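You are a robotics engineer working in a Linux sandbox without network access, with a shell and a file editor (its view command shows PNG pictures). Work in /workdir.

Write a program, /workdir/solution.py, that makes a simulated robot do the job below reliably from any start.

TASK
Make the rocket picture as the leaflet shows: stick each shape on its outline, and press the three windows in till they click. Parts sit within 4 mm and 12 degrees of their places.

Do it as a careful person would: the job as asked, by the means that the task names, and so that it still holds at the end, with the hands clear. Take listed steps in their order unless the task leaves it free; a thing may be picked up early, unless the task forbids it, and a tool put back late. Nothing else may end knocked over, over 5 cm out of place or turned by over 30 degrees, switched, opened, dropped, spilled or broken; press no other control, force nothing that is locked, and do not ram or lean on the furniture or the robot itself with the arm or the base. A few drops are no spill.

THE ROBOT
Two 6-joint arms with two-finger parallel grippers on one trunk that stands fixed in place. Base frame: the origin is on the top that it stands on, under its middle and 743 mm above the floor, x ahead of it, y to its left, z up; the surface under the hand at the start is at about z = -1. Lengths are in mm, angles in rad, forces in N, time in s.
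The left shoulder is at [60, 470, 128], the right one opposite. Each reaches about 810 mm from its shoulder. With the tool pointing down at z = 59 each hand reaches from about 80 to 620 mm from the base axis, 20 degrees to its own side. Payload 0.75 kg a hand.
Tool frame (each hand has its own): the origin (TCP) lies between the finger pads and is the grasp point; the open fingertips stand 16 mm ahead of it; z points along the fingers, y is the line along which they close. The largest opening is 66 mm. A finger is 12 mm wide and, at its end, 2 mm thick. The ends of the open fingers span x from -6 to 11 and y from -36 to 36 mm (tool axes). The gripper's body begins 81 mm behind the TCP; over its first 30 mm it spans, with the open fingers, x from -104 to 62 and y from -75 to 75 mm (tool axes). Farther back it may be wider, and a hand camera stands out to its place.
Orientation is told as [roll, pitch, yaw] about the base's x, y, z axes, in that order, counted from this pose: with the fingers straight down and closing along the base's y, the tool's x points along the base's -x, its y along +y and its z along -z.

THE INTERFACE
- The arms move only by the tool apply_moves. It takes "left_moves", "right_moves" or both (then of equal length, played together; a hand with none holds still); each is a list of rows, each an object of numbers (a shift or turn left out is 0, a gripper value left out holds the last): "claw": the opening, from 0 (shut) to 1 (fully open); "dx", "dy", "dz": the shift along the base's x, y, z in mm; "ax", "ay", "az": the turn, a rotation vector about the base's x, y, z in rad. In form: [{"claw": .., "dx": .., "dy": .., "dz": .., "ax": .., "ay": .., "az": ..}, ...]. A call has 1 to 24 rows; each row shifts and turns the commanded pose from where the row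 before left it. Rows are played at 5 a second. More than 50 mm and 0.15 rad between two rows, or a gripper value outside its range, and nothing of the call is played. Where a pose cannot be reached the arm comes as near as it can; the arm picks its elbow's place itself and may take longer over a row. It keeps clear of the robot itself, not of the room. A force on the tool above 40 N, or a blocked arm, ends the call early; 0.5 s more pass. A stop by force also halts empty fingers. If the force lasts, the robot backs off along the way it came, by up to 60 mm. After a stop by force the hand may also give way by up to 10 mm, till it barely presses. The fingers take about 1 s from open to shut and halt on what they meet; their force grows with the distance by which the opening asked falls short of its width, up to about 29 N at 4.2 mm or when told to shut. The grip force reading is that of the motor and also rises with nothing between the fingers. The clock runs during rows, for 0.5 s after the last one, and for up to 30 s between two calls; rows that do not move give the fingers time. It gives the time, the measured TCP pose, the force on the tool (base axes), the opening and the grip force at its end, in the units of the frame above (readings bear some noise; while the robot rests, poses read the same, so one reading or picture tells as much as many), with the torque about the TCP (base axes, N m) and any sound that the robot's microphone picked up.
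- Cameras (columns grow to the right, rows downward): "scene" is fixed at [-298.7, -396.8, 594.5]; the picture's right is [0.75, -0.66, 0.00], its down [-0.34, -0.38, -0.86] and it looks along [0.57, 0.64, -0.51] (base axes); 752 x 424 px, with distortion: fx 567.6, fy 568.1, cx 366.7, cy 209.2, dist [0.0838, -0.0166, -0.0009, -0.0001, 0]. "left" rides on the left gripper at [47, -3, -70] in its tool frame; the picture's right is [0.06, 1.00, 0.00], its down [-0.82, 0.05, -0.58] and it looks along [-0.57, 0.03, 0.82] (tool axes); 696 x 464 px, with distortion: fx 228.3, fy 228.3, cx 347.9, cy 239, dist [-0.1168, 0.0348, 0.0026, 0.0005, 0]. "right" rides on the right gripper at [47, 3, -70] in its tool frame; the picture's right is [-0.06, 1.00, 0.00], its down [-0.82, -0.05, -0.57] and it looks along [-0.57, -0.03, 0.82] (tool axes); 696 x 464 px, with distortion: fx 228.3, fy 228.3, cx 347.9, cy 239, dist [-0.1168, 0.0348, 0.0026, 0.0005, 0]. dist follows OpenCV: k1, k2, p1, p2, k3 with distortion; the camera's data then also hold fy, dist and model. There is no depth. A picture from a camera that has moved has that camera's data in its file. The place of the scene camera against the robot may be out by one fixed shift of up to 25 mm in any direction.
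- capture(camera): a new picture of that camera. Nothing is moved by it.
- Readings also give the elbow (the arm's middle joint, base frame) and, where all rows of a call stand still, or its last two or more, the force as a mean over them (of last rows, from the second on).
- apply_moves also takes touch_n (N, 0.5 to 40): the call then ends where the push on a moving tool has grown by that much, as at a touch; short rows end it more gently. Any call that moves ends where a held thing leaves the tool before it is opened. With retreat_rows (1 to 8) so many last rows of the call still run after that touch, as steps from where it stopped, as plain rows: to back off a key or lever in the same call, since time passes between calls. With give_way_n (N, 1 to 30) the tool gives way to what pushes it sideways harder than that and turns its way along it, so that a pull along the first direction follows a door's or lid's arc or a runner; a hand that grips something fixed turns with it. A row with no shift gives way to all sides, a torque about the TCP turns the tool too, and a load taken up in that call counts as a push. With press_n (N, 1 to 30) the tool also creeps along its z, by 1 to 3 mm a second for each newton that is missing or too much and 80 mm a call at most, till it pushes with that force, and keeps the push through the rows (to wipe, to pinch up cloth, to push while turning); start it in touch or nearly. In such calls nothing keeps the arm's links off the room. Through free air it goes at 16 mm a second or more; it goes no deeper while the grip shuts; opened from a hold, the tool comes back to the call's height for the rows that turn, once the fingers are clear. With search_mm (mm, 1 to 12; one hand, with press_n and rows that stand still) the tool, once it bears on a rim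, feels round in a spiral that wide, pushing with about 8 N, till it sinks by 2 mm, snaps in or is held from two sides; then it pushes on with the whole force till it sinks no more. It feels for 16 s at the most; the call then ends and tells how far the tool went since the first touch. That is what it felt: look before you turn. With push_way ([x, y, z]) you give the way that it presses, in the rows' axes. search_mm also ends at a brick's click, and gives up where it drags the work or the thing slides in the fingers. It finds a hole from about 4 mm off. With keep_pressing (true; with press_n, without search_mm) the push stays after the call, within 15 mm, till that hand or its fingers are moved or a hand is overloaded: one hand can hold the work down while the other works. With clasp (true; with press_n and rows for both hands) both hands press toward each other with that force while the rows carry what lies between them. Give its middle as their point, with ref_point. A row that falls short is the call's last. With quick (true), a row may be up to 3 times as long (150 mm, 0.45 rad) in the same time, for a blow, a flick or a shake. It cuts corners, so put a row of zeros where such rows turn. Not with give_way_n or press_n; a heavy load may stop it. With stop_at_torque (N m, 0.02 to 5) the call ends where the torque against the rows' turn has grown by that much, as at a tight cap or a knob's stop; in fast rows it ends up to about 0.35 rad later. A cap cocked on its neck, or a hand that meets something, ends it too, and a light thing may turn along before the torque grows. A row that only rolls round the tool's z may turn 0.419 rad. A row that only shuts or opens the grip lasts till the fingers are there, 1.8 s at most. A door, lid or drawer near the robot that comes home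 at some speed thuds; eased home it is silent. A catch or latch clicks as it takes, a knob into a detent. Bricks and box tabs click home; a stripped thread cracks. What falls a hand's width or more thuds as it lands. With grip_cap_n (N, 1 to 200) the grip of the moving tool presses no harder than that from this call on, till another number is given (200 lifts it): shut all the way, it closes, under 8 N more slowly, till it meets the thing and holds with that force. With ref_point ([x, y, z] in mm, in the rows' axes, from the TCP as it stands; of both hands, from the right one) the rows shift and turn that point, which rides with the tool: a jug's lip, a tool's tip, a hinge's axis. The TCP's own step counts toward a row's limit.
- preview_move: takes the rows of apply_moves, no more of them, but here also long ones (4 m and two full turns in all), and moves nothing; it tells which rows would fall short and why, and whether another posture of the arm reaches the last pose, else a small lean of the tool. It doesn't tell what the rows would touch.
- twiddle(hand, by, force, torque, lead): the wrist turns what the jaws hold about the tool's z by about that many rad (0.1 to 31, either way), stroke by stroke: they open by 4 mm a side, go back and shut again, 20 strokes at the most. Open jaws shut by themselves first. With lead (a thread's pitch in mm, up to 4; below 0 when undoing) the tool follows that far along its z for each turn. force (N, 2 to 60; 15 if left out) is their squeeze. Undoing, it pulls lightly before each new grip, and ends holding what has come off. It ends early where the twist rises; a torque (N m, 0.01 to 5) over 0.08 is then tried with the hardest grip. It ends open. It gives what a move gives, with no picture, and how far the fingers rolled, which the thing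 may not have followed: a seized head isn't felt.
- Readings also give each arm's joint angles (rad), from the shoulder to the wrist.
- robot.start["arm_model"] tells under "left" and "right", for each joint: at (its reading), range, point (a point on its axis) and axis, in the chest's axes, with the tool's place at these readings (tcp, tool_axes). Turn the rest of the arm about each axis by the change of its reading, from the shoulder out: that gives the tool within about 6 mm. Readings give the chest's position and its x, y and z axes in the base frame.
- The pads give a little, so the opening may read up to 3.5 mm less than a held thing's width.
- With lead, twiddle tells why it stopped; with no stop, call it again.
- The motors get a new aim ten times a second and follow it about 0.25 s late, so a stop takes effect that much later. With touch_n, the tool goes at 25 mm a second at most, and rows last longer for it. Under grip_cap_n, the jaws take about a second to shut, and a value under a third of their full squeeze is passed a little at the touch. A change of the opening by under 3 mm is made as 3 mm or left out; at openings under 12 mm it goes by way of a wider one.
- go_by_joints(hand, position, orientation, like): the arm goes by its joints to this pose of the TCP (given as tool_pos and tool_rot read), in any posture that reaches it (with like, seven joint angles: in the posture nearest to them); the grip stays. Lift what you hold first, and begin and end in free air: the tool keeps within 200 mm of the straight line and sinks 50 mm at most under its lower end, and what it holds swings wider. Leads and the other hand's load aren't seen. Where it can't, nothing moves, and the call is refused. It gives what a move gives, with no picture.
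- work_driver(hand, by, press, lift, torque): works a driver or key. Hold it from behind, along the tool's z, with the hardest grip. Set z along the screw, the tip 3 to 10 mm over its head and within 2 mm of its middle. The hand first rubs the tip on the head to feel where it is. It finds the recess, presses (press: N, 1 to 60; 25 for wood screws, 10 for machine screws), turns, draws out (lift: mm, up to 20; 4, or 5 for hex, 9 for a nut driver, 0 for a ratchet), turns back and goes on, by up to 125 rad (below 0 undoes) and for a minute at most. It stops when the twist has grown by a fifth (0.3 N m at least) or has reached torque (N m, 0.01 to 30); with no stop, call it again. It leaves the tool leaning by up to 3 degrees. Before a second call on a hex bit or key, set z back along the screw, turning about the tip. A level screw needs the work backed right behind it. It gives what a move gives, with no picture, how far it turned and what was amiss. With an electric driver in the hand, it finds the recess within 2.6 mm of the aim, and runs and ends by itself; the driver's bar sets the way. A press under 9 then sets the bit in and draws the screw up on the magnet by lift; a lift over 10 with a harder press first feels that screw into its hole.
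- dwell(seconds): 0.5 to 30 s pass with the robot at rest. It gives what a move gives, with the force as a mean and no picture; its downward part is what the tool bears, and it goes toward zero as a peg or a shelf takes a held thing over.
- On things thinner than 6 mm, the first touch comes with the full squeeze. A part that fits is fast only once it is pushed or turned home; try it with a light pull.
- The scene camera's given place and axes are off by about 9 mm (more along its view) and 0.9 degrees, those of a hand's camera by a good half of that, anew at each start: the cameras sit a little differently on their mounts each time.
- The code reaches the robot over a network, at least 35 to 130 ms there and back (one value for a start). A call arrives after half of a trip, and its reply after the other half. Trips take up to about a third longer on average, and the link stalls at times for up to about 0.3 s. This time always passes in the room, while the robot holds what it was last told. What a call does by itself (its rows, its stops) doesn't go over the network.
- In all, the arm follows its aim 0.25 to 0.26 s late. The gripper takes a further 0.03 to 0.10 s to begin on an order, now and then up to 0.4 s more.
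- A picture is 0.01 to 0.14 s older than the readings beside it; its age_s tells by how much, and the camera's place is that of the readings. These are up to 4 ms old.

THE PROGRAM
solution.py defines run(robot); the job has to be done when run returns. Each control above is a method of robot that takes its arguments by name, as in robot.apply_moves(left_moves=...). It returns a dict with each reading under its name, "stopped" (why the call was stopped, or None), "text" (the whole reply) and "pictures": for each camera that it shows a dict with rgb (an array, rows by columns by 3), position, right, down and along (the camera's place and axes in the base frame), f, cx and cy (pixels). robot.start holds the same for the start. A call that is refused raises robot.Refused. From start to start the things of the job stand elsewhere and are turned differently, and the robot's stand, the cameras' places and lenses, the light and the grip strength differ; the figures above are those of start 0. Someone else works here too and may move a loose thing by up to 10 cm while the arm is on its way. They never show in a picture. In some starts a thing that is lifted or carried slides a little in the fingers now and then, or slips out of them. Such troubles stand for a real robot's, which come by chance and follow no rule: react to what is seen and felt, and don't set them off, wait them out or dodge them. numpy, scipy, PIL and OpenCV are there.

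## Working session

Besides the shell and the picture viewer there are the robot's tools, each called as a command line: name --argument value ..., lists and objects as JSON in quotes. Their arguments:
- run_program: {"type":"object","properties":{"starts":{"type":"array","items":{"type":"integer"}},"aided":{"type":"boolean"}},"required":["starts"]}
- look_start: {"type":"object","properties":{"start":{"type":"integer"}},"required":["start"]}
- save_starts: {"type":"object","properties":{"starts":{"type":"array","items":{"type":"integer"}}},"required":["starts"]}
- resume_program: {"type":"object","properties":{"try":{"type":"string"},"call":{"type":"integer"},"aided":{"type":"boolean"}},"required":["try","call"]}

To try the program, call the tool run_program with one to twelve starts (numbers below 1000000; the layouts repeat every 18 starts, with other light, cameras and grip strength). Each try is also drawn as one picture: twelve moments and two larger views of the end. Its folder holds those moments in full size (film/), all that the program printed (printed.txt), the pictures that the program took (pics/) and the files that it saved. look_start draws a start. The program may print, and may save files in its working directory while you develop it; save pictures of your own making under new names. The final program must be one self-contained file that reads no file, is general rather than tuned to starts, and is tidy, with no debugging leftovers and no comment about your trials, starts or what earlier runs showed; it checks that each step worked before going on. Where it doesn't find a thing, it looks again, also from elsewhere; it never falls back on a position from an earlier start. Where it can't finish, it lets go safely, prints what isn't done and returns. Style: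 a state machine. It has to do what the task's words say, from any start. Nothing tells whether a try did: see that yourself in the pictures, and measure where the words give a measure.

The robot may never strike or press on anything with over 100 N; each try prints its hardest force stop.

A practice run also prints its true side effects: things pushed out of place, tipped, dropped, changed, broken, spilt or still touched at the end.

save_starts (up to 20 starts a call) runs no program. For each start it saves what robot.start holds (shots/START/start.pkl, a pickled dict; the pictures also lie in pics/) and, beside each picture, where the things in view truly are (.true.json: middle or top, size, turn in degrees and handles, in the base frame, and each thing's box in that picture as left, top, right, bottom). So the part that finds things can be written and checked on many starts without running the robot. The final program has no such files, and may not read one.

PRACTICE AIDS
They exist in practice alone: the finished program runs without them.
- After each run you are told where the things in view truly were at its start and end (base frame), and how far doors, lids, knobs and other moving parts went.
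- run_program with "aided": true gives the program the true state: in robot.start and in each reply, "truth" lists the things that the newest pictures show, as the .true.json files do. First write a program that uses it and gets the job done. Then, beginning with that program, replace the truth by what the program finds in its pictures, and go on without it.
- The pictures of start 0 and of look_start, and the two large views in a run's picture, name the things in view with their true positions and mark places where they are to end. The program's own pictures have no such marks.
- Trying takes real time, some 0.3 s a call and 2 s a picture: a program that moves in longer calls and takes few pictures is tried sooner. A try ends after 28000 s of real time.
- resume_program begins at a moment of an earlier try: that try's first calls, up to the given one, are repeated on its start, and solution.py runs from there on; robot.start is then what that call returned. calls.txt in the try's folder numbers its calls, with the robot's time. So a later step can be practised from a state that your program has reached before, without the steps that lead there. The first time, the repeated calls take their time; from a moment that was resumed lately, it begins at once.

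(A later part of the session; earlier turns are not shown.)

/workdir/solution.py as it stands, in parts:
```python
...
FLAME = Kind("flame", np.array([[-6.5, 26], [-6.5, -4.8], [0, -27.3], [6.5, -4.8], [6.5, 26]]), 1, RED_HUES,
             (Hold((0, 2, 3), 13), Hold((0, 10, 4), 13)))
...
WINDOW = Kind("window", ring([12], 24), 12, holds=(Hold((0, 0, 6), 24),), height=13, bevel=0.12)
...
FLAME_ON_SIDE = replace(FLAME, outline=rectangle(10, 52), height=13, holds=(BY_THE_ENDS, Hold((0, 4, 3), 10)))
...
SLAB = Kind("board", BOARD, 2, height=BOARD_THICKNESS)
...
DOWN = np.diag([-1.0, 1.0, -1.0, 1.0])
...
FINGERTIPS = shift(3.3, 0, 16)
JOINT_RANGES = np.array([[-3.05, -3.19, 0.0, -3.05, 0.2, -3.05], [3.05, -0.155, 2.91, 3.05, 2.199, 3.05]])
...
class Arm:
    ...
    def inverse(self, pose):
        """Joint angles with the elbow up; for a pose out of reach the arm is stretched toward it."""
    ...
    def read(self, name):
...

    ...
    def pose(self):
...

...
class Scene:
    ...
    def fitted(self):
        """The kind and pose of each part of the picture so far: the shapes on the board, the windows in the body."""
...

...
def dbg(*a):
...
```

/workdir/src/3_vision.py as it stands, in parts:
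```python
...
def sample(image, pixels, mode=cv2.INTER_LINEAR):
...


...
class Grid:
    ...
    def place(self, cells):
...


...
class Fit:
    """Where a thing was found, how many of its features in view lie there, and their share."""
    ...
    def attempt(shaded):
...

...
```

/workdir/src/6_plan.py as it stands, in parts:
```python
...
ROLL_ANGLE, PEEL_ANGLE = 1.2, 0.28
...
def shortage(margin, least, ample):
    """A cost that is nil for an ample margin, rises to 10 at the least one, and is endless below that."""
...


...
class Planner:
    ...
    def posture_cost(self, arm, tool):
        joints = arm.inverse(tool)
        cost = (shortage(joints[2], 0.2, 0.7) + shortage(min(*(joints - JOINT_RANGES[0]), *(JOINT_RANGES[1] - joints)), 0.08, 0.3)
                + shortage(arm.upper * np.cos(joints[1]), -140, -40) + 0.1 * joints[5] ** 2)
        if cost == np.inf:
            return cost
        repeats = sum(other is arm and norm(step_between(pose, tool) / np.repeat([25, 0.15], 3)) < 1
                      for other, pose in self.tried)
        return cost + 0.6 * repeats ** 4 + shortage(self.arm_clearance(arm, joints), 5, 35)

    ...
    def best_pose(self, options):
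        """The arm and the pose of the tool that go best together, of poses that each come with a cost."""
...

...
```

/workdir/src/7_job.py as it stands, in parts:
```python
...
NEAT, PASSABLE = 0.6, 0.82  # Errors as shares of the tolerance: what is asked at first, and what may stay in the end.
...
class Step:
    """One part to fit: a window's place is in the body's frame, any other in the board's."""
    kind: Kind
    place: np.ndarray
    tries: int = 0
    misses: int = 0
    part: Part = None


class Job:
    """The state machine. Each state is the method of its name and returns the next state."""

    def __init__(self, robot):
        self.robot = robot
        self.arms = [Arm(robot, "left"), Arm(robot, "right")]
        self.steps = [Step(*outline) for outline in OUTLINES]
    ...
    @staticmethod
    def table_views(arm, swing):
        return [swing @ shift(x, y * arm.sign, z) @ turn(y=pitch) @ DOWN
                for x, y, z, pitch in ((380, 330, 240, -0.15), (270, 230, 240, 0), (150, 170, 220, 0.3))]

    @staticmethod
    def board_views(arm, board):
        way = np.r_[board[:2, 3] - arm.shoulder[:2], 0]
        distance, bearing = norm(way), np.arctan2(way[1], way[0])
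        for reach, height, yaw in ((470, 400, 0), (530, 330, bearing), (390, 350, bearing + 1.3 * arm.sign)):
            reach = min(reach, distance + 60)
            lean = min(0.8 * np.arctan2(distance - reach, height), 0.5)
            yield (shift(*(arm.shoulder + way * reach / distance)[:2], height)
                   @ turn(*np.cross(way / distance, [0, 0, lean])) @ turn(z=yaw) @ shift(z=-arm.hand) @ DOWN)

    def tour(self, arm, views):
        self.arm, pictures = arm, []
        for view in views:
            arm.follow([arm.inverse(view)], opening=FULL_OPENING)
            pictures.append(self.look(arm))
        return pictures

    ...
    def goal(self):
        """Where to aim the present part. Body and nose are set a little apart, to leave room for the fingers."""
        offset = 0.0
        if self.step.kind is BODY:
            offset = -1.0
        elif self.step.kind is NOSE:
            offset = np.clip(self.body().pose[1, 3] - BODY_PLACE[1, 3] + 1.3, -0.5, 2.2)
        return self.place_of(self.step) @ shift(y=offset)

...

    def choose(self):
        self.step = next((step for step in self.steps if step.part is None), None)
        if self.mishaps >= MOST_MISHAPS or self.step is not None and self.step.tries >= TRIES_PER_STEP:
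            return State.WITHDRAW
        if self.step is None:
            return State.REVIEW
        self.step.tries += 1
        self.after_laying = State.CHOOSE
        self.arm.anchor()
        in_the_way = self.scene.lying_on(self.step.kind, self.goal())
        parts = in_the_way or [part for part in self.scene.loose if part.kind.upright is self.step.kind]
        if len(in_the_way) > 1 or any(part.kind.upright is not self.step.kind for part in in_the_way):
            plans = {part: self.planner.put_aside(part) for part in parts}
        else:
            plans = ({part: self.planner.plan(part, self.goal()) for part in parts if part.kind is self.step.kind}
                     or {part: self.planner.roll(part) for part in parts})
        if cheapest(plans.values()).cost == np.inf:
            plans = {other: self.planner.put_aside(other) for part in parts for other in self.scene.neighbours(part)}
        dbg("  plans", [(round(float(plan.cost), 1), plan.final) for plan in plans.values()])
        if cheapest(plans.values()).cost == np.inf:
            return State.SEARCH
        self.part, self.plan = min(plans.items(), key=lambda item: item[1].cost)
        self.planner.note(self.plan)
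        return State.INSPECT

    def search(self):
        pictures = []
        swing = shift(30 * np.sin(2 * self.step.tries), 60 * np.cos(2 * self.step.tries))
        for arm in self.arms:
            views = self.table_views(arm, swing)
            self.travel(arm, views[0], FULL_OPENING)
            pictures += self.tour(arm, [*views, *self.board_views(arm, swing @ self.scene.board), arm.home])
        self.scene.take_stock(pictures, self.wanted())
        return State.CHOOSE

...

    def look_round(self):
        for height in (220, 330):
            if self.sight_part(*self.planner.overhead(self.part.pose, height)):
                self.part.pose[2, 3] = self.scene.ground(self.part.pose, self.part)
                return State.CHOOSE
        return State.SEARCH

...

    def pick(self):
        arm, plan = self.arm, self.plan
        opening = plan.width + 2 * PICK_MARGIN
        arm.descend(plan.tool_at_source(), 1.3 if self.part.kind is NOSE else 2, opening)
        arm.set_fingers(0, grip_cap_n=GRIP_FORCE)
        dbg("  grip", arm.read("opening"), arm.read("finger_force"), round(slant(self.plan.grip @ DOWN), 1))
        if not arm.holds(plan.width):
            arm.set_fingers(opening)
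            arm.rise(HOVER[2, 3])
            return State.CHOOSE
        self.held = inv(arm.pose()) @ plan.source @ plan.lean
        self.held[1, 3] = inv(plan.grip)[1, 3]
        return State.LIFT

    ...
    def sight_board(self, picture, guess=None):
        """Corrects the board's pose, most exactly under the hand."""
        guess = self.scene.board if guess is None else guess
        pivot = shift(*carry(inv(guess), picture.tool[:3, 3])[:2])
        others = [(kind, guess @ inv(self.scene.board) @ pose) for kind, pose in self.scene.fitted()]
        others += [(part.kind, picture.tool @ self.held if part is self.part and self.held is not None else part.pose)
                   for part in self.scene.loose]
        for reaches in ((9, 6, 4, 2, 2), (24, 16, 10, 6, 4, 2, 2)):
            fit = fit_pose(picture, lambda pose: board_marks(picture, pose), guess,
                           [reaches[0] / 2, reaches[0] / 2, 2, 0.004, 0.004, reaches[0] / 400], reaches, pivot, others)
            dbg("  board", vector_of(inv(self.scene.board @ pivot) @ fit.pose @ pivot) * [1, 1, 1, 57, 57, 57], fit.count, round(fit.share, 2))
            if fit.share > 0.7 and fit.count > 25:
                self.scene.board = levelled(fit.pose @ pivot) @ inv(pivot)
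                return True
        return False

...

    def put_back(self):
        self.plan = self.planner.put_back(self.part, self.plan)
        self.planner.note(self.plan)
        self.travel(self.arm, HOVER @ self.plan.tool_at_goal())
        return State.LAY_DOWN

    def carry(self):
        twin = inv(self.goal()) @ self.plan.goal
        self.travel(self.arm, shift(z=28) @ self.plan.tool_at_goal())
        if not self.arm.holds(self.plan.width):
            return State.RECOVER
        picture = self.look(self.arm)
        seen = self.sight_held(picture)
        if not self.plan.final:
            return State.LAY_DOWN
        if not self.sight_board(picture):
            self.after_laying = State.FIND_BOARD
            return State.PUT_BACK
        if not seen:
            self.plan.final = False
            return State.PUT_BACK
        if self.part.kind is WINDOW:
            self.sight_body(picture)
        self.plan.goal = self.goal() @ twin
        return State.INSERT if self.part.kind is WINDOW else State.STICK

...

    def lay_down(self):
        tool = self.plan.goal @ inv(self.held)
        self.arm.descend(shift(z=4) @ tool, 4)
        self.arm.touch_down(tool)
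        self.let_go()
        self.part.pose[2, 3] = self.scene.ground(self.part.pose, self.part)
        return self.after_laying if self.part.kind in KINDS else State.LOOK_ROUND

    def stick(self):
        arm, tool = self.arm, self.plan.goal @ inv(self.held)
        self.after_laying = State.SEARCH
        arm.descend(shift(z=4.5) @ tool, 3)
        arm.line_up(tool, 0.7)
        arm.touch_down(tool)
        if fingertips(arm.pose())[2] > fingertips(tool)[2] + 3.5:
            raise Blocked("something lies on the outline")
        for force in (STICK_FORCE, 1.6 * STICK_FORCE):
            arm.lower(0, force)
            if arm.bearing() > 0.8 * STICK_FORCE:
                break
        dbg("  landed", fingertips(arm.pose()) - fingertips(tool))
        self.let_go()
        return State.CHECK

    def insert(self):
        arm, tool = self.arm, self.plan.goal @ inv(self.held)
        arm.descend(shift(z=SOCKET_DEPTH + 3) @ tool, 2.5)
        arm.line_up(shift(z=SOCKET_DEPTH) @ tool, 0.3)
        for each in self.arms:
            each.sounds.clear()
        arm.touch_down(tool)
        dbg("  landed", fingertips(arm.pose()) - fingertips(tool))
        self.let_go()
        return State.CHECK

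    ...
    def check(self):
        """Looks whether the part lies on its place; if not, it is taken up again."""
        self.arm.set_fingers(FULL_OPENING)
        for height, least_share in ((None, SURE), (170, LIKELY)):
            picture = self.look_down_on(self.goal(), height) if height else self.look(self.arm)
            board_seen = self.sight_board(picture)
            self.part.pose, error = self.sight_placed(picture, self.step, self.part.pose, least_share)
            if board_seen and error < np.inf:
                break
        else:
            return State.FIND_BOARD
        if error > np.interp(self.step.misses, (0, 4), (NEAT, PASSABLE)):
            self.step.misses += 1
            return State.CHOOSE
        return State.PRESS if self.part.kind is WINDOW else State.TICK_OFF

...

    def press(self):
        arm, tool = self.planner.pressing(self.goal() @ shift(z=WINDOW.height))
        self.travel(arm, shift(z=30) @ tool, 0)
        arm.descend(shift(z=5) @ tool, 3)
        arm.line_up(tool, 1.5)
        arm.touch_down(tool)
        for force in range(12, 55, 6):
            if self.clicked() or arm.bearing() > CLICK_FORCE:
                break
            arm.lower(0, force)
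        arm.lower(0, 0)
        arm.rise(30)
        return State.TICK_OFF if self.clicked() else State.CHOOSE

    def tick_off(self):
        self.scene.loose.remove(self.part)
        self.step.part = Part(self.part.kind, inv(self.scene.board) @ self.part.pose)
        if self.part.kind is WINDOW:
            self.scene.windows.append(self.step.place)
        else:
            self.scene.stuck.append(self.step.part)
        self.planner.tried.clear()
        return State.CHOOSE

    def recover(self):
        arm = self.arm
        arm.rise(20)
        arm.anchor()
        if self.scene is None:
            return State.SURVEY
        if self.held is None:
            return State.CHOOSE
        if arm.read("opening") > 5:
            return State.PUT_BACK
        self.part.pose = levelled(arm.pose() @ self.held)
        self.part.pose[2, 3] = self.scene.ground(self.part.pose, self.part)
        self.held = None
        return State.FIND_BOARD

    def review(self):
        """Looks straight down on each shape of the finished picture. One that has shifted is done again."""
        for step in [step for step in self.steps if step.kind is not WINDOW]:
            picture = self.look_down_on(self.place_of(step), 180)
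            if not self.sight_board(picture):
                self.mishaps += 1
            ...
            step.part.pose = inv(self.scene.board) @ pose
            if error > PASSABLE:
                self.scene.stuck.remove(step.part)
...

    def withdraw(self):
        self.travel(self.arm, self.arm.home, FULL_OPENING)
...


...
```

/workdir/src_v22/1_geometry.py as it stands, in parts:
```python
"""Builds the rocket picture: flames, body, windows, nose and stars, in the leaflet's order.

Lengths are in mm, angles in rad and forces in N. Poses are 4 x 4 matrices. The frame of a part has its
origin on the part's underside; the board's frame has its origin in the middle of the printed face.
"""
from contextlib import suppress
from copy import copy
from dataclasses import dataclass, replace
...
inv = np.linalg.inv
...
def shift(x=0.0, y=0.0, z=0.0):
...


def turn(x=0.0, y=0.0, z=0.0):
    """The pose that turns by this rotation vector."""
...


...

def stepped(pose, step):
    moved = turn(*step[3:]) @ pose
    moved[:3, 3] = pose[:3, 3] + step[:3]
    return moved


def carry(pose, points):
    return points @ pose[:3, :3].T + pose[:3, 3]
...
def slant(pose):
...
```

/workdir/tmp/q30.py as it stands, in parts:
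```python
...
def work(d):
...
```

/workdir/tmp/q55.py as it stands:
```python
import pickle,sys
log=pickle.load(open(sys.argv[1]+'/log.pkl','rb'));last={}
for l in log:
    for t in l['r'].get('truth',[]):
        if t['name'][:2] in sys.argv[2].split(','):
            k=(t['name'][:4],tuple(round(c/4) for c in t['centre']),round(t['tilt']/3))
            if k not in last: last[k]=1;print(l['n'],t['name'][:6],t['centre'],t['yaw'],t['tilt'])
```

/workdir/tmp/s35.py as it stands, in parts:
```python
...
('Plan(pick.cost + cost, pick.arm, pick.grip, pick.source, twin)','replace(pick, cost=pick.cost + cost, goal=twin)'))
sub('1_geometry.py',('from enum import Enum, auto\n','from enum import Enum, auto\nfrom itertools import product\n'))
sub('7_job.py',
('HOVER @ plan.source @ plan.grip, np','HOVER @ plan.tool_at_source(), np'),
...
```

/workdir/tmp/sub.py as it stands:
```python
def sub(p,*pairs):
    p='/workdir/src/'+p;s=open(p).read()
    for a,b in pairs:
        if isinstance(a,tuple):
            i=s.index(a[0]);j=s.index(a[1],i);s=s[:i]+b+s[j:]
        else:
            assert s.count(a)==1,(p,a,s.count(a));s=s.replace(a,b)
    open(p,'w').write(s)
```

```bash
cd /workdir && cat build.sh; cat > tmp/p1.py <<'E'
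from sub import sub
sub('7_job.py',('BODY_PLACE[1, 3] + 1.3, -0.5, 2.2)','BODY_PLACE[1, 3] + 0.8, -0.8, 2)'),('fit.count > 25','fit.count > 18'))
E
(cd tmp && python p1.py); cat > final.py <<'E'
import glob,re
parts=[''.join(l for l in open(f) if not re.match(r'\s*dbg(_cal)?\(',l)).strip('\n') for f in sorted(glob.glob('/workdir/src/[1-9]*.py'))]
open('/workdir/solution.py','w').write('\n\n\n'.join(parts)+'\n')
E
python final.py; wc solution.py; grep -n dbg solution.py; awk 'length>120{print FILENAME":"FNR": "$0}' src/[1-9]*.py | grep -v 'dbg('; python -m pyflakes solution.py; python -m pycodestyle --max-line-length=120 solution.py; python - <<'E'
import ast,collections
t=ast.parse(open('/workdir/solution.py').read())
loads=collections.Counter(n.id for n in ast.walk(t) if isinstance(n,ast.Name) and isinstance(n.ctx,ast.Load))+collections.Counter(n.attr for n in ast.walk(t) if isinstance(n,ast.Attribute) and isinstance(n.ctx,ast.Load))
for n in ast.walk(t):
    if isinstance(n,(ast.FunctionDef,ast.ClassDef)) and not loads[n.name] and not loads[n.name.upper()]: print('unused def',n.name)
    if isinstance(n,ast.Name) and isinstance(n.ctx,ast.Store) and not loads[n.id] and n.id!='_': print('unused',n.id,n.lineno)
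    if isinstance(n,ast.Attribute) and isinstance(n.ctx,ast.Store) and not loads[n.attr]: print('unused attr',n.attr)
    if isinstance(n,ast.FunctionDef):
        l={x.id for x in ast.walk(n) if isinstance(x,ast.Name) and isinstance(x.ctx,ast.Load)}
        s={x.id for x in ast.walk(n) if isinstance(x,ast.Name) and isinstance(x.ctx,ast.Store)}|{a.arg for a in n.args.args}
        if s-l-{'_','self'}: print(n.name,s-l-{'_','self'})
E
```

```text
#!/bin/bash
cd /workdir
if [ "$1" = final ]; then cat src/[1-9]*.py > solution.py; else cat src/[1-9]*.py "$@" src/dev.py > solution.py; fi
cat src/[1-9]*.py > tmp/lib.py
python3 -m py_compile solution.py
 1765 10168 85026 solution.py
src/3_vision.py:201:     profile = (sample(picture.rgb, spots + side, cv2.INTER_CUBIC) + sample(picture.rgb, spots - side, cv2.INTER_CUBIC)) / 2
src/3_vision.py:218: def fit_pose(picture, marks_at, guess, spread, reaches=(6, 4, 3, 2), pivot=np.eye(4), others=(), masked=True, swell=1e-3):
src/3_vision.py:222:     swell by how many pixels blur may have widened the outline; others are the kinds and poses of parts that may hide it.
src/3_vision.py:426:     return max(fit, attempt(True), key=Fit.merit) if fit.share < 0.7 or slant(fit.pose) > 0.05 or kind is WINDOW else fit
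src/6_plan.py:88:         cost = (shortage(joints[2], 0.2, 0.7) + shortage(min(*(joints - JOINT_RANGES[0]), *(JOINT_RANGES[1] - joints)), 0.08, 0.3)
src/6_plan.py:164:         tipped = shift(z=np.hypot(FLAME.height, FLAME_ON_SIDE.height) / 2) @ turn(y=ROLL_ANGLE) @ shift(z=-part.kind.height / 2)
src/6_plan.py:199:         return self.best_pose([(shift(*place[:3, 3]) @ turn(z=yaw) @ turn(x=roll) @ DOWN @ inv(FINGERTIPS), 30 * abs(roll))
src/7_job.py:277:             return [fit_part(picture, self.part.kind, picture.tool @ shift(x, 0, z) @ self.held, spread, (6, 4, 3, 2, 2),
src/7_job.py:312:             guess = max((guess @ twin @ shift(z=SLAB.height) for twin in SLAB.twins), key=lambda pose: pose[0, :2] @ board[0, :2])
unused def stepped
unused def __init__
unused def __init__
unused def __init__
unused def __init__
unused def __init__
unused def __init__
python3.13: No module named pyflakes
python3.13: No module named pycodestyle
```

```bash
cd /workdir && cat >> tmp/off.py <<'E'
def stepped(pose, step):
    moved = turn(*step[3:]) @ pose
    moved[:3, 3] = pose[:3, 3] + step[:3]
    return moved
E
cat > tmp/p1.py <<'E'
from sub import sub
sub('1_geometry.py',
 ('''def stepped(pose, step):
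    moved = turn(*step[3:]) @ pose
    moved[:3, 3] = pose[:3, 3] + step[:3]
    return moved


''',''),
 ('''in the leaflet's order.

''','''in the leaflet's order.

The hands' cameras first survey the table and calibrate both arms on the printed board. The state machine (Job, at
the end of this file) then takes each part through inspecting, picking, carrying, fitting and checking, goes back
to looking wherever a step has not worked, and last reviews the whole picture.

'''))
sub('3_vision.py',
 ('''    profile = (sample(picture.rgb, spots + side, cv2.INTER_CUBIC) + sample(picture.rgb, spots - side, cv2.INTER_CUBIC)) / 2
''','''    profile = sum(sample(picture.rgb, spots + sign * side, cv2.INTER_CUBIC) for sign in (1, -1)) / 2
'''),
 ('others=(), masked=True, swell=1e-3):','others=(), masked=True,\n             swell=1e-3):'),
 ('''    swell by how many pixels blur may have widened the outline; others are the kinds and poses of parts that may hide it.
''','''    and swell by how many pixels blur may have widened the outline. others holds the kinds and poses of the parts
    that may hide it; masked leaves out what lies behind the fingers.
'''),
 ('''    return max(fit, attempt(True), key=Fit.merit) if fit.share < 0.7 or slant(fit.pose) > 0.05 or kind is WINDOW else fit
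''','''    if fit.share < 0.7 or slant(fit.pose) > 0.05 or kind is WINDOW:
        fit = max(fit, attempt(True), key=Fit.merit)
    return fit
'''))
sub('6_plan.py',
 ('''        joints = arm.inverse(tool)
        cost = (shortage(joints[2], 0.2, 0.7) + shortage(min(*(joints - JOINT_RANGES[0]), *(JOINT_RANGES[1] - joints)), 0.08, 0.3)
''','''        """How awkward a pose is: stretched out, near a joint's stop, leaning back, near a thing, or tried in vain."""
        joints = arm.inverse(tool)
        leeway = min(*(joints - JOINT_RANGES[0]), *(JOINT_RANGES[1] - joints))
        cost = (shortage(joints[2], 0.2, 0.7) + shortage(leeway, 0.08, 0.3)
'''),
 ('''        tipped = shift(z=np.hypot(FLAME.height, FLAME_ON_SIDE.height) / 2) @ turn(y=ROLL_ANGLE) @ shift(z=-part.kind.height / 2)
''','''        diagonal = np.hypot(FLAME.height, FLAME_ON_SIDE.height)
        tipped = shift(z=diagonal / 2) @ turn(y=ROLL_ANGLE) @ shift(z=-part.kind.height / 2)
'''),
 ('''        return self.best_pose([(shift(*place[:3, 3]) @ turn(z=yaw) @ turn(x=roll) @ DOWN @ inv(FINGERTIPS), 30 * abs(roll))
''','''        point = shift(*place[:3, 3])
        return self.best_pose([(point @ turn(z=yaw) @ turn(x=roll) @ DOWN @ inv(FINGERTIPS), 30 * abs(roll))
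'''))
def doc(name,text): return ('    def %s:\n'%name,'    def %s:\n        """%s"""\n'%(name,text))
sub('7_job.py',
 ('''self.held, spread, (6, 4, 3, 2, 2),
                             shaded=True)''','''self.held, spread,
                             (6, 4, 3, 2, 2), shaded=True)'''),
 ('''for twin in SLAB.twins), key=lambda''','''for twin in SLAB.twins),
                        key=lambda'''),
 doc('choose(self)','Plans the next step: clears its outline, rolls a fallen flame over, or brings a part to its place.'),
 doc('search(self)','Looks over the whole table again, from other places than before.'),
 doc('look_round(self)','Looks from higher up for a part that is not where it was.'),
 doc('pick(self)','Grips the part, and goes on only if the fingers have stopped at its width.'),
 doc('put_back(self)','Brings a part that cannot be fitted now to where it can be laid down.'),
 doc('carry(self)','Brings the part above its goal, and measures both in one picture.'),
 doc('lay_down(self)','Lays the part on the table, to be taken anew.'),
 doc('stick(self)','Sets a shape on its outline and presses it on.'),
 doc('insert(self)','Sets a window loosely into its hole.'),
 doc('press(self)','Presses a window with the shut fingers, harder and harder until it clicks.'),
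 doc('tick_off(self)','Notes the part as fitted.'),
 doc('recover(self)','Backs off after a stop. A part that is still held is laid down; one that has fallen is looked for.'),
 doc('withdraw(self)','Takes the hand clear of the work.'),
 doc('table_views(arm, swing)',"Poses from which a hand sees its side of the table, shifted by the swing."),
 doc('board_views(arm, board)',"Poses from which a hand sees the board, each in another posture."),
 doc('tour(self, arm, views)',"Takes a picture from each of these poses, high above the table."),
)
E
(cd tmp && python p1.py); sed -i 's|then cat src/\[1-9\]\*.py > solution.py;|then python final.py;|' build.sh; ./build.sh final; awk 'length>120{print FNR": "$0}' solution.py; grep -n '#' solution.py | cut -c1-150; python - <<'E'
import re
s=open('/workdir/solution.py').read()
print(len(re.findall(r'\n{4,}',s)),len(re.findall(r' +\n',s)),[m for m in re.findall(r'[^\n]\n\n((?:def|class|@)[^\n]*)',s)])
E
cp solution.py final_a.py; md5sum solution.py
```

```text
25:# ---------------------------------------------------------------------------------------------- geometry
122:# ----------------------------------------------------------------------------------------------- the kit
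199:# A flame that has fallen may lie on its back or its side. To be rolled over, it is held by its ends.
217:# ------------------------------------------------------------------------------------------------ vision
220:BOARD_TINT = (0.35, 0.35, -1)  # Tells the board from both mat and table, and does not take the mat for the board.
223:# A finger's blade and root as half-spaces (a, b, c, d) with a x + b y + c z <= d, in tool axes with y counted
224:# outward from the inner face of the fingertip, and the edges that outline the blade in the hand's camera.
688:# -------------------------------------------------------------------------------------------------- arms
891:# ------------------------------------------------------------------------------------------------- scene
895:ASLANT = 0.3  # A part that seems to lean less than this is taken as level.
1039:# ---------------------------------------------------------------------------------------------- planning
1284:# ----------------------------------------------------------------------------------------------- the job
1289:NEAT, PASSABLE = 0.6, 0.82  # Errors as shares of the tolerance: what is asked at first, and what may stay in the end.
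1290:SURE, LIKELY = 0.62, 0.5  # Shares of a part's edges that a picture shows where they belong.
1291:BLOOM = 0.8  # Bright edges spread in a picture, so that a part looks this much nearer than it is.
0 0 ['def shift(x=0.0, y=0.0, z=0.0):', '@dataclass']
53985e966bd2db3cd34fb6649de09afe  solution.py
```

```bash
cd /workdir && rm -rf src_v23 && cp -r src src_v23 && ./build.sh && echo ok
```

```text
ok
```

run_program --starts '[60,61,62,63,64,65]' --aided true

```text
start 60: the program ran to its end; ended at 870 s after 399 calls; force stops 0; side effects: none; picture: runs/041_start60/film.png
truly, at the start (base frame, mm): picture board middle [346.0, 97.0, 3.0], turned -97.0 degrees; rocket body middle [436.0, 366.0, 6.0], turned 34.0 degrees; nose cone middle [257.0, -225.0, 5.0], turned -44.0 degrees; flame shape middle [126.0, 152.0, 4.0], turned 139.0 degrees; flame shape middle [69.0, 185.0, 4.0], turned -157.0 degrees; flame shape middle [388.0, -62.0, 6.0], turned -177.0 degrees; flame shape middle [375.0, -248.0, 4.0], turned 110.0 degrees; star shape middle [118.0, -78.0, 4.0], turned -135.0 degrees; star shape middle [279.0, 358.0, 6.0], turned 99.0 degrees; star shape middle [128.0, 51.0, 4.0], turned -44.0 degrees; star shape middle [82.0, 265.0, 4.0], turned -147.0 degrees; window disc middle [333.0, 212.0, 7.0], turned 74.0 degrees; window disc middle [361.0, 262.0, 7.0], turned 57.0 degrees; window disc middle [338.0, -115.0, 7.0], turned 126.0 degrees; letter tile middle [287.0, -302.0, 26.0], turned -97.0 degrees; letter tile middle [203.0, -291.0, 26.0], turned -97.0 degrees
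truly, at the end (base frame, mm): picture board middle [343.0, 99.0, 3.0], turned -97.0 degrees; rocket body middle [350.0, 98.0, 10.0], turned 82.0 degrees; nose cone middle [425.0, 81.0, 10.0], turned 142.0 degrees; flame shape middle [257.0, 97.0, 10.0], turned -88.0 degrees; flame shape middle [261.0, 123.0, 10.0], turned -106.0 degrees; flame shape middle [266.0, 150.0, 10.0], turned -124.0 degrees; flame shape middle [258.0, 70.0, 10.0], turned -70.0 degrees; star shape middle [447.0, 154.0, 10.0], turned 118.0 degrees; star shape middle [397.0, 23.0, 10.0], turned 118.0 degrees; star shape middle [366.0, 167.0, 10.0], turned -98.0 degrees; star shape middle [312.0, 32.0, 10.0], turned -97.0 degrees; window disc middle [350.0, 98.0, 17.0], turned 37.0 degrees; window disc middle [312.0, 103.0, 17.0], turned 22.0 degrees; window disc middle [387.0, 93.0, 17.0], turned -89.0 degrees; letter tile middle [360.0, -404.0, 26.0], turned -97.0 degrees; letter tile middle [272.0, -425.0, 26.0], turned -97.0 degrees
JUDGE 13/13 r0.9/1 n2.4/1 f1.2/0 f0.4/0 f1.0/0 f1.8/0 s0.3/1 s1.7/1 s0.8/1 s0.5/0 w0.9/14 w1.3/14 w1.7/14

start 61: the program ran to its end; ended at 944 s after 441 calls; force stops 0; side effects: none; picture: runs/041_start61/film.png
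truly, at the start (base frame, mm): picture board middle [329.0, 65.0, -3.0], turned -83.0 degrees; rocket body middle [318.0, 277.0, 0.0], turned -74.0 degrees; nose cone middle [167.0, -144.0, -1.0], turned -26.0 degrees; flame shape middle [422.0, 304.0, 0.0], turned -169.0 degrees; flame shape middle [206.0, 205.0, 0.0], turned 141.0 degrees; flame shape middle [311.0, -170.0, 0.0], turned 102.0 degrees; flame shape middle [255.0, -106.0, 0.0], turned -144.0 degrees; star shape middle [387.0, -150.0, 0.0], turned 58.0 degrees; star shape middle [360.0, 366.0, 0.0], turned 60.0 degrees; star shape middle [418.0, -258.0, -1.0], turned -114.0 degrees; star shape middle [212.0, 344.0, 0.0], turned -76.0 degrees; window disc middle [142.0, 119.0, 0.0], turned 126.0 degrees; window disc middle [360.0, -88.0, 2.0], turned 25.0 degrees; window disc middle [77.0, 21.0, 0.0], turned -4.0 degrees; leaflet middle [605.0, 99.0, 126.0], turned -82.0 degrees; letter tile middle [370.0, -336.0, 21.0], turned -83.0 degrees
truly, at the end (base frame, mm): picture board middle [330.0, 62.0, -3.0], turned -83.0 degrees; rocket body middle [337.0, 63.0, 4.0], turned -86.0 degrees; nose cone middle [424.0, 74.0, 4.0], turned -84.0 degrees; flame shape middle [243.0, 93.0, 4.0], turned -111.0 degrees; flame shape middle [244.0, 66.0, 4.0], turned -92.0 degrees; flame shape middle [252.0, 12.0, 4.0], turned -56.0 degrees; flame shape middle [246.0, 39.0, 4.0], turned -74.0 degrees; star shape middle [418.0, 143.0, 4.0], turned 61.0 degrees; star shape middle [404.0, 2.0, 4.0], turned -156.0 degrees; star shape middle [333.0, 135.0, 4.0], turned -12.0 degrees; star shape middle [316.0, -10.0, 4.0], turned -83.0 degrees; window disc middle [299.0, 60.0, 12.0], turned 105.0 degrees; window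 disc middle [337.0, 63.0, 12.0], turned -179.0 degrees; window disc middle [375.0, 65.0, 12.0], turned -120.0 degrees; letter tile middle [293.0, -409.0, 21.0], turned -83.0 degrees; letter tile middle [301.0, -470.0, 21.0], turned -83.0 degrees
JUDGE 13/13 r0.9/3 n1.6/1 f1.1/1 f0.9/0 f1.4/0 f1.8/0 s0.9/0 s1.2/1 s0.8/1 s0.5/0 w2.1/15 w0.9/15 w2.7/15

start 62: the program ran to its end; ended at 940 s after 440 calls; force stops 0; side effects: none; picture: runs/041_start62/film.png
truly, at the start (base frame, mm): picture board middle [301.0, 129.0, -4.0], turned -86.0 degrees; rocket body middle [257.0, 271.0, -1.0], turned -84.0 degrees; nose cone middle [366.0, -73.0, -1.0], turned -91.0 degrees; flame shape middle [303.0, 371.0, -1.0], turned -114.0 degrees; flame shape middle [228.0, 473.0, -3.0], turned 174.0 degrees; flame shape middle [49.0, 156.0, -3.0], turned -84.0 degrees; flame shape middle [263.0, -92.0, -1.0], turned 55.0 degrees; star shape middle [270.0, -226.0, -3.0], turned 101.0 degrees; star shape middle [190.0, 354.0, -1.0], turned 92.0 degrees; star shape middle [143.0, -68.0, -3.0], turned -139.0 degrees; star shape middle [369.0, 301.0, -1.0], turned -68.0 degrees; window disc middle [234.0, -147.0, 0.0], turned 175.0 degrees; window disc middle [360.0, -141.0, 0.0], turned -60.0 degrees; window disc middle [123.0, 273.0, -1.0], turned -109.0 degrees; letter tile middle [321.0, -274.0, 19.0], turned -86.0 degrees; letter tile middle [236.0, -280.0, 19.0], turned -86.0 degrees
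truly, at the end (base frame, mm): picture board middle [299.0, 131.0, -4.0], turned -86.0 degrees; rocket body middle [305.0, 131.0, 3.0], turned -87.0 degrees; nose cone middle [382.0, 131.0, 3.0], turned 154.0 degrees; flame shape middle [214.0, 139.0, 3.0], turned -95.0 degrees; flame shape middle [219.0, 86.0, 3.0], turned -59.0 degrees; flame shape middle [214.0, 113.0, 3.0], turned -78.0 degrees; flame shape middle [214.0, 166.0, 3.0], turned -114.0 degrees; star shape middle [391.0, 207.0, 3.0], turned 58.0 degrees; star shape middle [367.0, 68.0, 3.0], turned 57.0 degrees; star shape middle [306.0, 201.0, 3.0], turned -159.0 degrees; star shape middle [279.0, 62.0, 3.0], turned -15.0 degrees; window disc middle [305.0, 131.0, 10.0], turned 28.0 degrees; window disc middle [343.0, 134.0, 10.0], turned -57.0 degrees; window disc middle [267.0, 129.0, 10.0], turned -105.0 degrees; letter tile middle [331.0, -398.0, 19.0], turned -86.0 degrees; letter tile middle [246.0, -404.0, 19.0], turned -86.0 degrees
JUDGE 13/13 r2.1/1 n1.5/0 f0.6/0 f1.3/0 f2.1/1 f0.6/1 s0.6/0 s1.3/1 s1.3/1 s1.6/1 w2.1/14 w1.9/14 w2.1/14

start 63: the program ran to its end; ended at 909 s after 429 calls; force stops 0; side effects: none; picture: runs/041_start63/film.png
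truly, at the start (base frame, mm): picture board middle [343.0, 115.0, -4.0], turned -96.0 degrees; rocket body middle [363.0, 277.0, -1.0], turned -106.0 degrees; nose cone middle [473.0, -221.0, -2.0], turned -96.0 degrees; flame shape middle [136.0, 102.0, -3.0], turned -116.0 degrees; flame shape middle [99.0, 301.0, -3.0], turned -24.0 degrees; flame shape middle [54.0, -93.0, -3.0], turned 100.0 degrees; flame shape middle [413.0, -68.0, -1.0], turned -180.0 degrees; star shape middle [400.0, -136.0, -1.0], turned 48.0 degrees; star shape middle [421.0, 394.0, -1.0], turned 13.0 degrees; star shape middle [283.0, -91.0, -1.0], turned -86.0 degrees; star shape middle [286.0, 413.0, -1.0], turned 97.0 degrees; window disc middle [124.0, 4.0, -1.0], turned -92.0 degrees; window disc middle [368.0, -78.0, 0.0], turned 94.0 degrees; window disc middle [111.0, -186.0, -1.0], turned -72.0 degrees; letter tile middle [209.0, -277.0, 19.0], turned -96.0 degrees; letter tile middle [294.0, -285.0, 19.0], turned -96.0 degrees
truly, at the end (base frame, mm): picture board middle [339.0, 118.0, -4.0], turned -96.0 degrees; rocket body middle [347.0, 118.0, 3.0], turned -96.0 degrees; nose cone middle [423.0, 116.0, 3.0], turned 25.0 degrees; flame shape middle [255.0, 140.0, 3.0], turned -105.0 degrees; flame shape middle [253.0, 112.0, 3.0], turned -87.0 degrees; flame shape middle [253.0, 85.0, 3.0], turned -69.0 degrees; flame shape middle [264.0, 165.0, 3.0], turned -122.0 degrees; star shape middle [444.0, 179.0, 3.0], turned -24.0 degrees; star shape middle [398.0, 47.0, 3.0], turned -24.0 degrees; star shape middle [359.0, 189.0, 3.0], turned -96.0 degrees; star shape middle [306.0, 54.0, 3.0], turned 48.0 degrees; window disc middle [309.0, 122.0, 10.0], turned -159.0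 degrees; window disc middle [347.0, 118.0, 10.0], turned -93.0 degrees; window disc middle [384.0, 114.0, 10.0], turned -18.0 degrees; letter tile middle [281.0, -408.0, 19.0], turned -96.0 degrees; letter tile middle [369.0, -386.0, 19.0], turned -96.0 degrees
JUDGE 13/13 r0.8/0 n2.2/1 f1.3/0 f1.4/0 f1.5/0 f3.0/1 s2.0/0 s1.9/0 s3.0/0 s2.0/0 w0.9/14 w0.8/14 w1.1/14

start 64: the program ran to its end; ended at 824 s after 395 calls; force stops 0; side effects: none; picture: runs/041_start64/film.png
truly, at the start (base frame, mm): picture board middle [222.0, 104.0, 2.0], turned 87.0 degrees; rocket body middle [258.0, 414.0, 3.0], turned -100.0 degrees; nose cone middle [406.0, 6.0, 5.0], turned -71.0 degrees; flame shape middle [370.0, 346.0, 5.0], turned 114.0 degrees; flame shape middle [464.0, 296.0, 5.0], turned -41.0 degrees; flame shape middle [216.0, -53.0, 5.0], turned -46.0 degrees; flame shape middle [446.0, -110.0, 5.0], turned 55.0 degrees; star shape middle [311.0, -70.0, 5.0], turned 122.0 degrees; star shape middle [234.0, 271.0, 5.0], turned -21.0 degrees; star shape middle [81.0, -78.0, 3.0], turned -116.0 degrees; star shape middle [393.0, 279.0, 5.0], turned 155.0 degrees; window disc middle [368.0, -163.0, 6.0], turned 148.0 degrees; window disc middle [412.0, -175.0, 6.0], turned 176.0 degrees; window disc middle [405.0, 151.0, 6.0], turned -87.0 degrees; leaflet middle [600.0, 9.0, 131.0], turned -91.0 degrees; letter tile middle [308.0, -366.0, 25.0], turned -91.0 degrees
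truly, at the end (base frame, mm): picture board middle [220.0, 105.0, 2.0], turned 87.0 degrees; rocket body middle [214.0, 105.0, 9.0], turned -92.0 degrees; nose cone middle [138.0, 115.0, 9.0], turned -32.0 degrees; flame shape middle [304.0, 87.0, 9.0], turned 78.0 degrees; flame shape middle [301.0, 59.0, 9.0], turned 60.0 degrees; flame shape middle [306.0, 114.0, 9.0], turned 96.0 degrees; flame shape middle [304.0, 140.0, 9.0], turned 114.0 degrees; star shape middle [118.0, 41.0, 9.0], turned 159.0 degrees; star shape middle [159.0, 177.0, 9.0], turned -57.0 degrees; star shape middle [203.0, 34.0, 9.0], turned 159.0 degrees; star shape middle [247.0, 172.0, 9.0], turned 159.0 degrees; window disc middle [176.0, 107.0, 16.0], turned 25.0 degrees; window disc middle [214.0, 105.0, 16.0], turned -125.0 degrees; window disc middle [252.0, 104.0, 16.0], turned -89.0 degrees; letter tile middle [307.0, -428.0, 25.0], turned -91.0 degrees; letter tile middle [306.0, -490.0, 25.0], turned -91.0 degrees
JUDGE 13/13 r2.0/1 n1.3/1 f0.1/0 f1.8/0 f0.7/0 f1.0/0 s0.5/0 s0.4/0 s0.7/0 s0.0/0 w2.0/14 w2.0/14 w2.1/14

start 65: the program ran to its end; ended at 975 s after 449 calls; force stops 0; side effects: none; picture: runs/041_start65/film.png
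truly, at the start (base frame, mm): picture board middle [329.0, 39.0, 2.0], turned -91.0 degrees; rocket body middle [344.0, 272.0, 5.0], turned -178.0 degrees; nose cone middle [368.0, -196.0, 5.0], turned -169.0 degrees; flame shape middle [237.0, 306.0, 5.0], turned -54.0 degrees; flame shape middle [447.0, 267.0, 5.0], turned -22.0 degrees; flame shape middle [115.0, -97.0, 3.0], turned -12.0 degrees; flame shape middle [141.0, 28.0, 3.0], turned -36.0 degrees; star shape middle [417.0, -110.0, 5.0], turned 118.0 degrees; star shape middle [25.0, 116.0, 3.0], turned 147.0 degrees; star shape middle [135.0, -172.0, 3.0], turned -124.0 degrees; star shape middle [276.0, 208.0, 5.0], turned -73.0 degrees; window disc middle [117.0, -31.0, 5.0], turned 131.0 degrees; window disc middle [122.0, 107.0, 5.0], turned 106.0 degrees; window disc middle [270.0, -104.0, 6.0], turned -119.0 degrees; leaflet middle [597.0, -2.0, 131.0], turned -91.0 degrees; letter tile middle [311.0, -364.0, 25.0], turned -91.0 degrees
truly, at the end (base frame, mm): picture board middle [323.0, 41.0, 2.0], turned -91.0 degrees; rocket body middle [330.0, 41.0, 9.0], turned -91.0 degrees; nose cone middle [406.0, 32.0, 9.0], turned 149.0 degrees; flame shape middle [239.0, 57.0, 9.0], turned -101.0 degrees; flame shape middle [241.0, 2.0, 9.0], turned -65.0 degrees; flame shape middle [244.0, 81.0, 9.0], turned -118.0 degrees; flame shape middle [238.0, 29.0, 9.0], turned -83.0 degrees; star shape middle [422.0, 104.0, 9.0], turned -163.0 degrees; star shape middle [388.0, -31.0, 9.0], turned -163.0 degrees; star shape middle [335.0, 110.0, 9.0], turned 124.0 degrees; star shape middle [298.0, -27.0, 9.0], turned -18.0 degrees; window disc middle [330.0, 41.0, 16.0], turned 129.0 degrees;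 window disc middle [292.0, 42.0, 16.0], turned 105.0 degrees; window disc middle [368.0, 40.0, 16.0], turned -121.0 degrees; letter tile middle [309.0, -426.0, 25.0], turned -91.0 degrees; letter tile middle [308.0, -488.0, 25.0], turned -91.0 degrees
Stopped in STICK: something lies on the outline
JUDGE 13/13 r1.0/0 n1.7/0 f1.0/1 f0.9/1 f3.0/0 f0.1/1 s1.7/0 s1.2/0 s0.4/1 s0.4/1 w1.0/14 w1.1/14 w1.0/14
```

```bash
cd /workdir && python tmp/anom.py 041; python tmp/q61.py 041 nose | grep start; python tmp/q67.py 041; timeout 100 python tmp/q55.py runs/041_start61 ro | tail -8; grep -E 'placed.*body|  body |PRESS|INSERT|STICK nose' runs/041_start61/dbg.txt | sed 's/  */ /g'
```

```text
60 lay 1 | board [0.91 0.92] rev 1.7 []
61 lay 1 151:INSP>CHOO:wi 156:INSP>CHOO:wi 331:CHEC>CHOO:st | board [0.85 0.85] rev 1.8 []
62 lay 2 121:CHEC>CHOO:fl 162:CHEC>CHOO:bo | board [0.93 0.94] rev 2.0 []
63 lay 2 283:CHEC>CHOO:no | board [0.91 0.94] rev 3.1 []
64 lay 0 | board [0.81 0.89] rev 1.7 []
65 lay 1 261:STIC>RECO:no 263:RECO>PUT_:no 264:PUT_>LAY_:no 270:LAY_>SEAR:no 304:SEAR>CHOO:no | board [0.93 0.95] rev 3.0 ['[261] !! stopped something lies on the outline']
/041_start60 280 1 last [-0.2  0.4] gap 5.9 land [ 0.4  0.2 -2.2] aim 0.0 by -1.3 p [0.2 1.7] b [-0.3 -1.9]
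/041_start61 272 5 last [-0.3  0.2] gap 11.3 land [ 0.4  0.1 -0.9] aim 0.1 by -0.9 p [-0.5  1.7] b [ 2.6 -0.1]
/041_start62 303 3 last [ 0.1 -0.6] gap 6.8 land [ 1.4 -0.7 -0.3] aim 0.0 by -1.3 p [-0.6  2. ] b [ 1.1 -0.8]
/041_start63 268 6 last [0.6 0.5] gap 7.2 land [ 0.9 -0.3 -2.2] aim 0.3 by -0.7 p [-0.   2.8] b [ 0.1 -2.1]
/041_start63 294 3 last [-0.6 -0.4] gap 6.4 land [ 1.2 -0.6 -1. ] aim 0.3 by -0.7 p [0.7 2. ] b [-0.1 -0.7]
/041_start64 266 2 last [ 0.1 -0.3] gap 8.1 land [-0.6 -0.1 -2.2] aim 0.0 by -1.3 p [-0.6  1.1] b [ 0.7 -0.5]
/041_start65 315 2 last [0.2 0.5] gap 6.8 land [ 0.2 -0.8 -1.8] aim 0.4 by -0.6 p [-0.3  1.4] b [ 1.7 -3.2]
start60 along [0.4 0.2 0.1 0.1] across [0.1 0.  0.3 0.2] others [0.2 0.2 0.5 0.3 0.3 0.2]
start61 along [ 0.3  0.1  0.5 -0. ] across [ 0.1  0.1  0.  -0.1] others [0.3 0.2 0.4 0.3 0.2 0.2]
start62 along [ 0.3 -1.2  0.4 -0.2] across [-0.  -0.1 -0.1 -0.1] others [0.2 0.8 0.2 0.3 0.1 0.2]
start63 along [ 0.6 -0.6  1.8 -0.3] across [ 0.3 -0.1 -1.1 -0.1] others [0.1 0.4 0.3 0.3 0.1 0.1]
start64 along [ 0.2  0.1  0.5 -0.3] across [ 0.4 -0.2 -1.  -0.5] others [0.2 0.4 0.3 0.1 0.2 0.2]
start65 along [ 0.3 -0.5  1.5 -0.3] across [-0.4 -0.3 -0.  -0.1] others [0.2 0.1 0.3 0.1 0.2 0.4]
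0 rocket [318.0, 277.0, 0.0] -74.0 0
133 rocket [318.0, 276.0, 38.0] -74.0 0
134 rocket [335.0, 68.0, 31.0] -82.0 0
136 rocket [337.0, 65.0, 8.0] -83.0 1
138 rocket [336.0, 65.0, 4.0] -83.0 0
[145] placed [ 0.54 -0.92 0.15] 0.1 154 1.0 0.0 body
[166] body [-0.77 0.09 0.13 0.12 0.01 0.21] 90 0.93
[166] INSERT window
[181] PRESS window
[202] body [ 0.89 0.55 0.01 0. 0.01 -0.43] 49 0.43
[202] body [ 0.83 0.1 0.03 -0.02 -0. -3.06] 98 0.88
[202] INSERT window
[219] PRESS window
[243] body [-0.38 -0.21 0.05 0.02 -0. -0.01] 73 0.86
[243] INSERT window
[252] PRESS window
[272] STICK nose
[427] placed [ 0.31 -1.11 -0.02] 2.7 142 0.92 0.0 body
```

```bash
cd /workdir && cat > tmp/p1.py <<'E'
from sub import sub
sub('7_job.py',
 ('''    part: Part = None

''','''    part: Part = None

    def accepts(self, error, leniency=0):
        """Whether the part may stay. Each time that it may not, a little less is asked of it."""
        good = error <= np.interp(self.misses + leniency, (0, 4), (NEAT, PASSABLE))
        self.misses += not good
        return good

'''),
 ('''        if error > np.interp(self.step.misses, (0, 4), (NEAT, PASSABLE)):
            self.step.misses += 1
''','''        if not self.step.accepts(error):
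'''),
 ('if error > PASSABLE:','if not step.accepts(error, leniency=2):'))
E
(cd tmp && python p1.py); cat > tmp/e31.py <<'E'

_init = Job.__init__
def _i(self, robot):
    _init(self, robot); self._true = [s.place for s in self.steps]
    r = np.random.default_rng(int(abs(robot.start['left_tool_pos'][0]) * 10))
    self.steps[4].place = self.steps[4].place @ shift(x=r.choice([-4, 4]))
    k = r.integers(4); self.steps[k].place = self.steps[k].place @ shift(y=-4)
Job.__init__ = _i
_review = Job.review
def _r(self):
    for s, p in zip(self.steps, self._true): s.place = p
    return _review(self)
Job.review = _r
E
./build.sh tmp/e31.py
```

```text
(no output)
```

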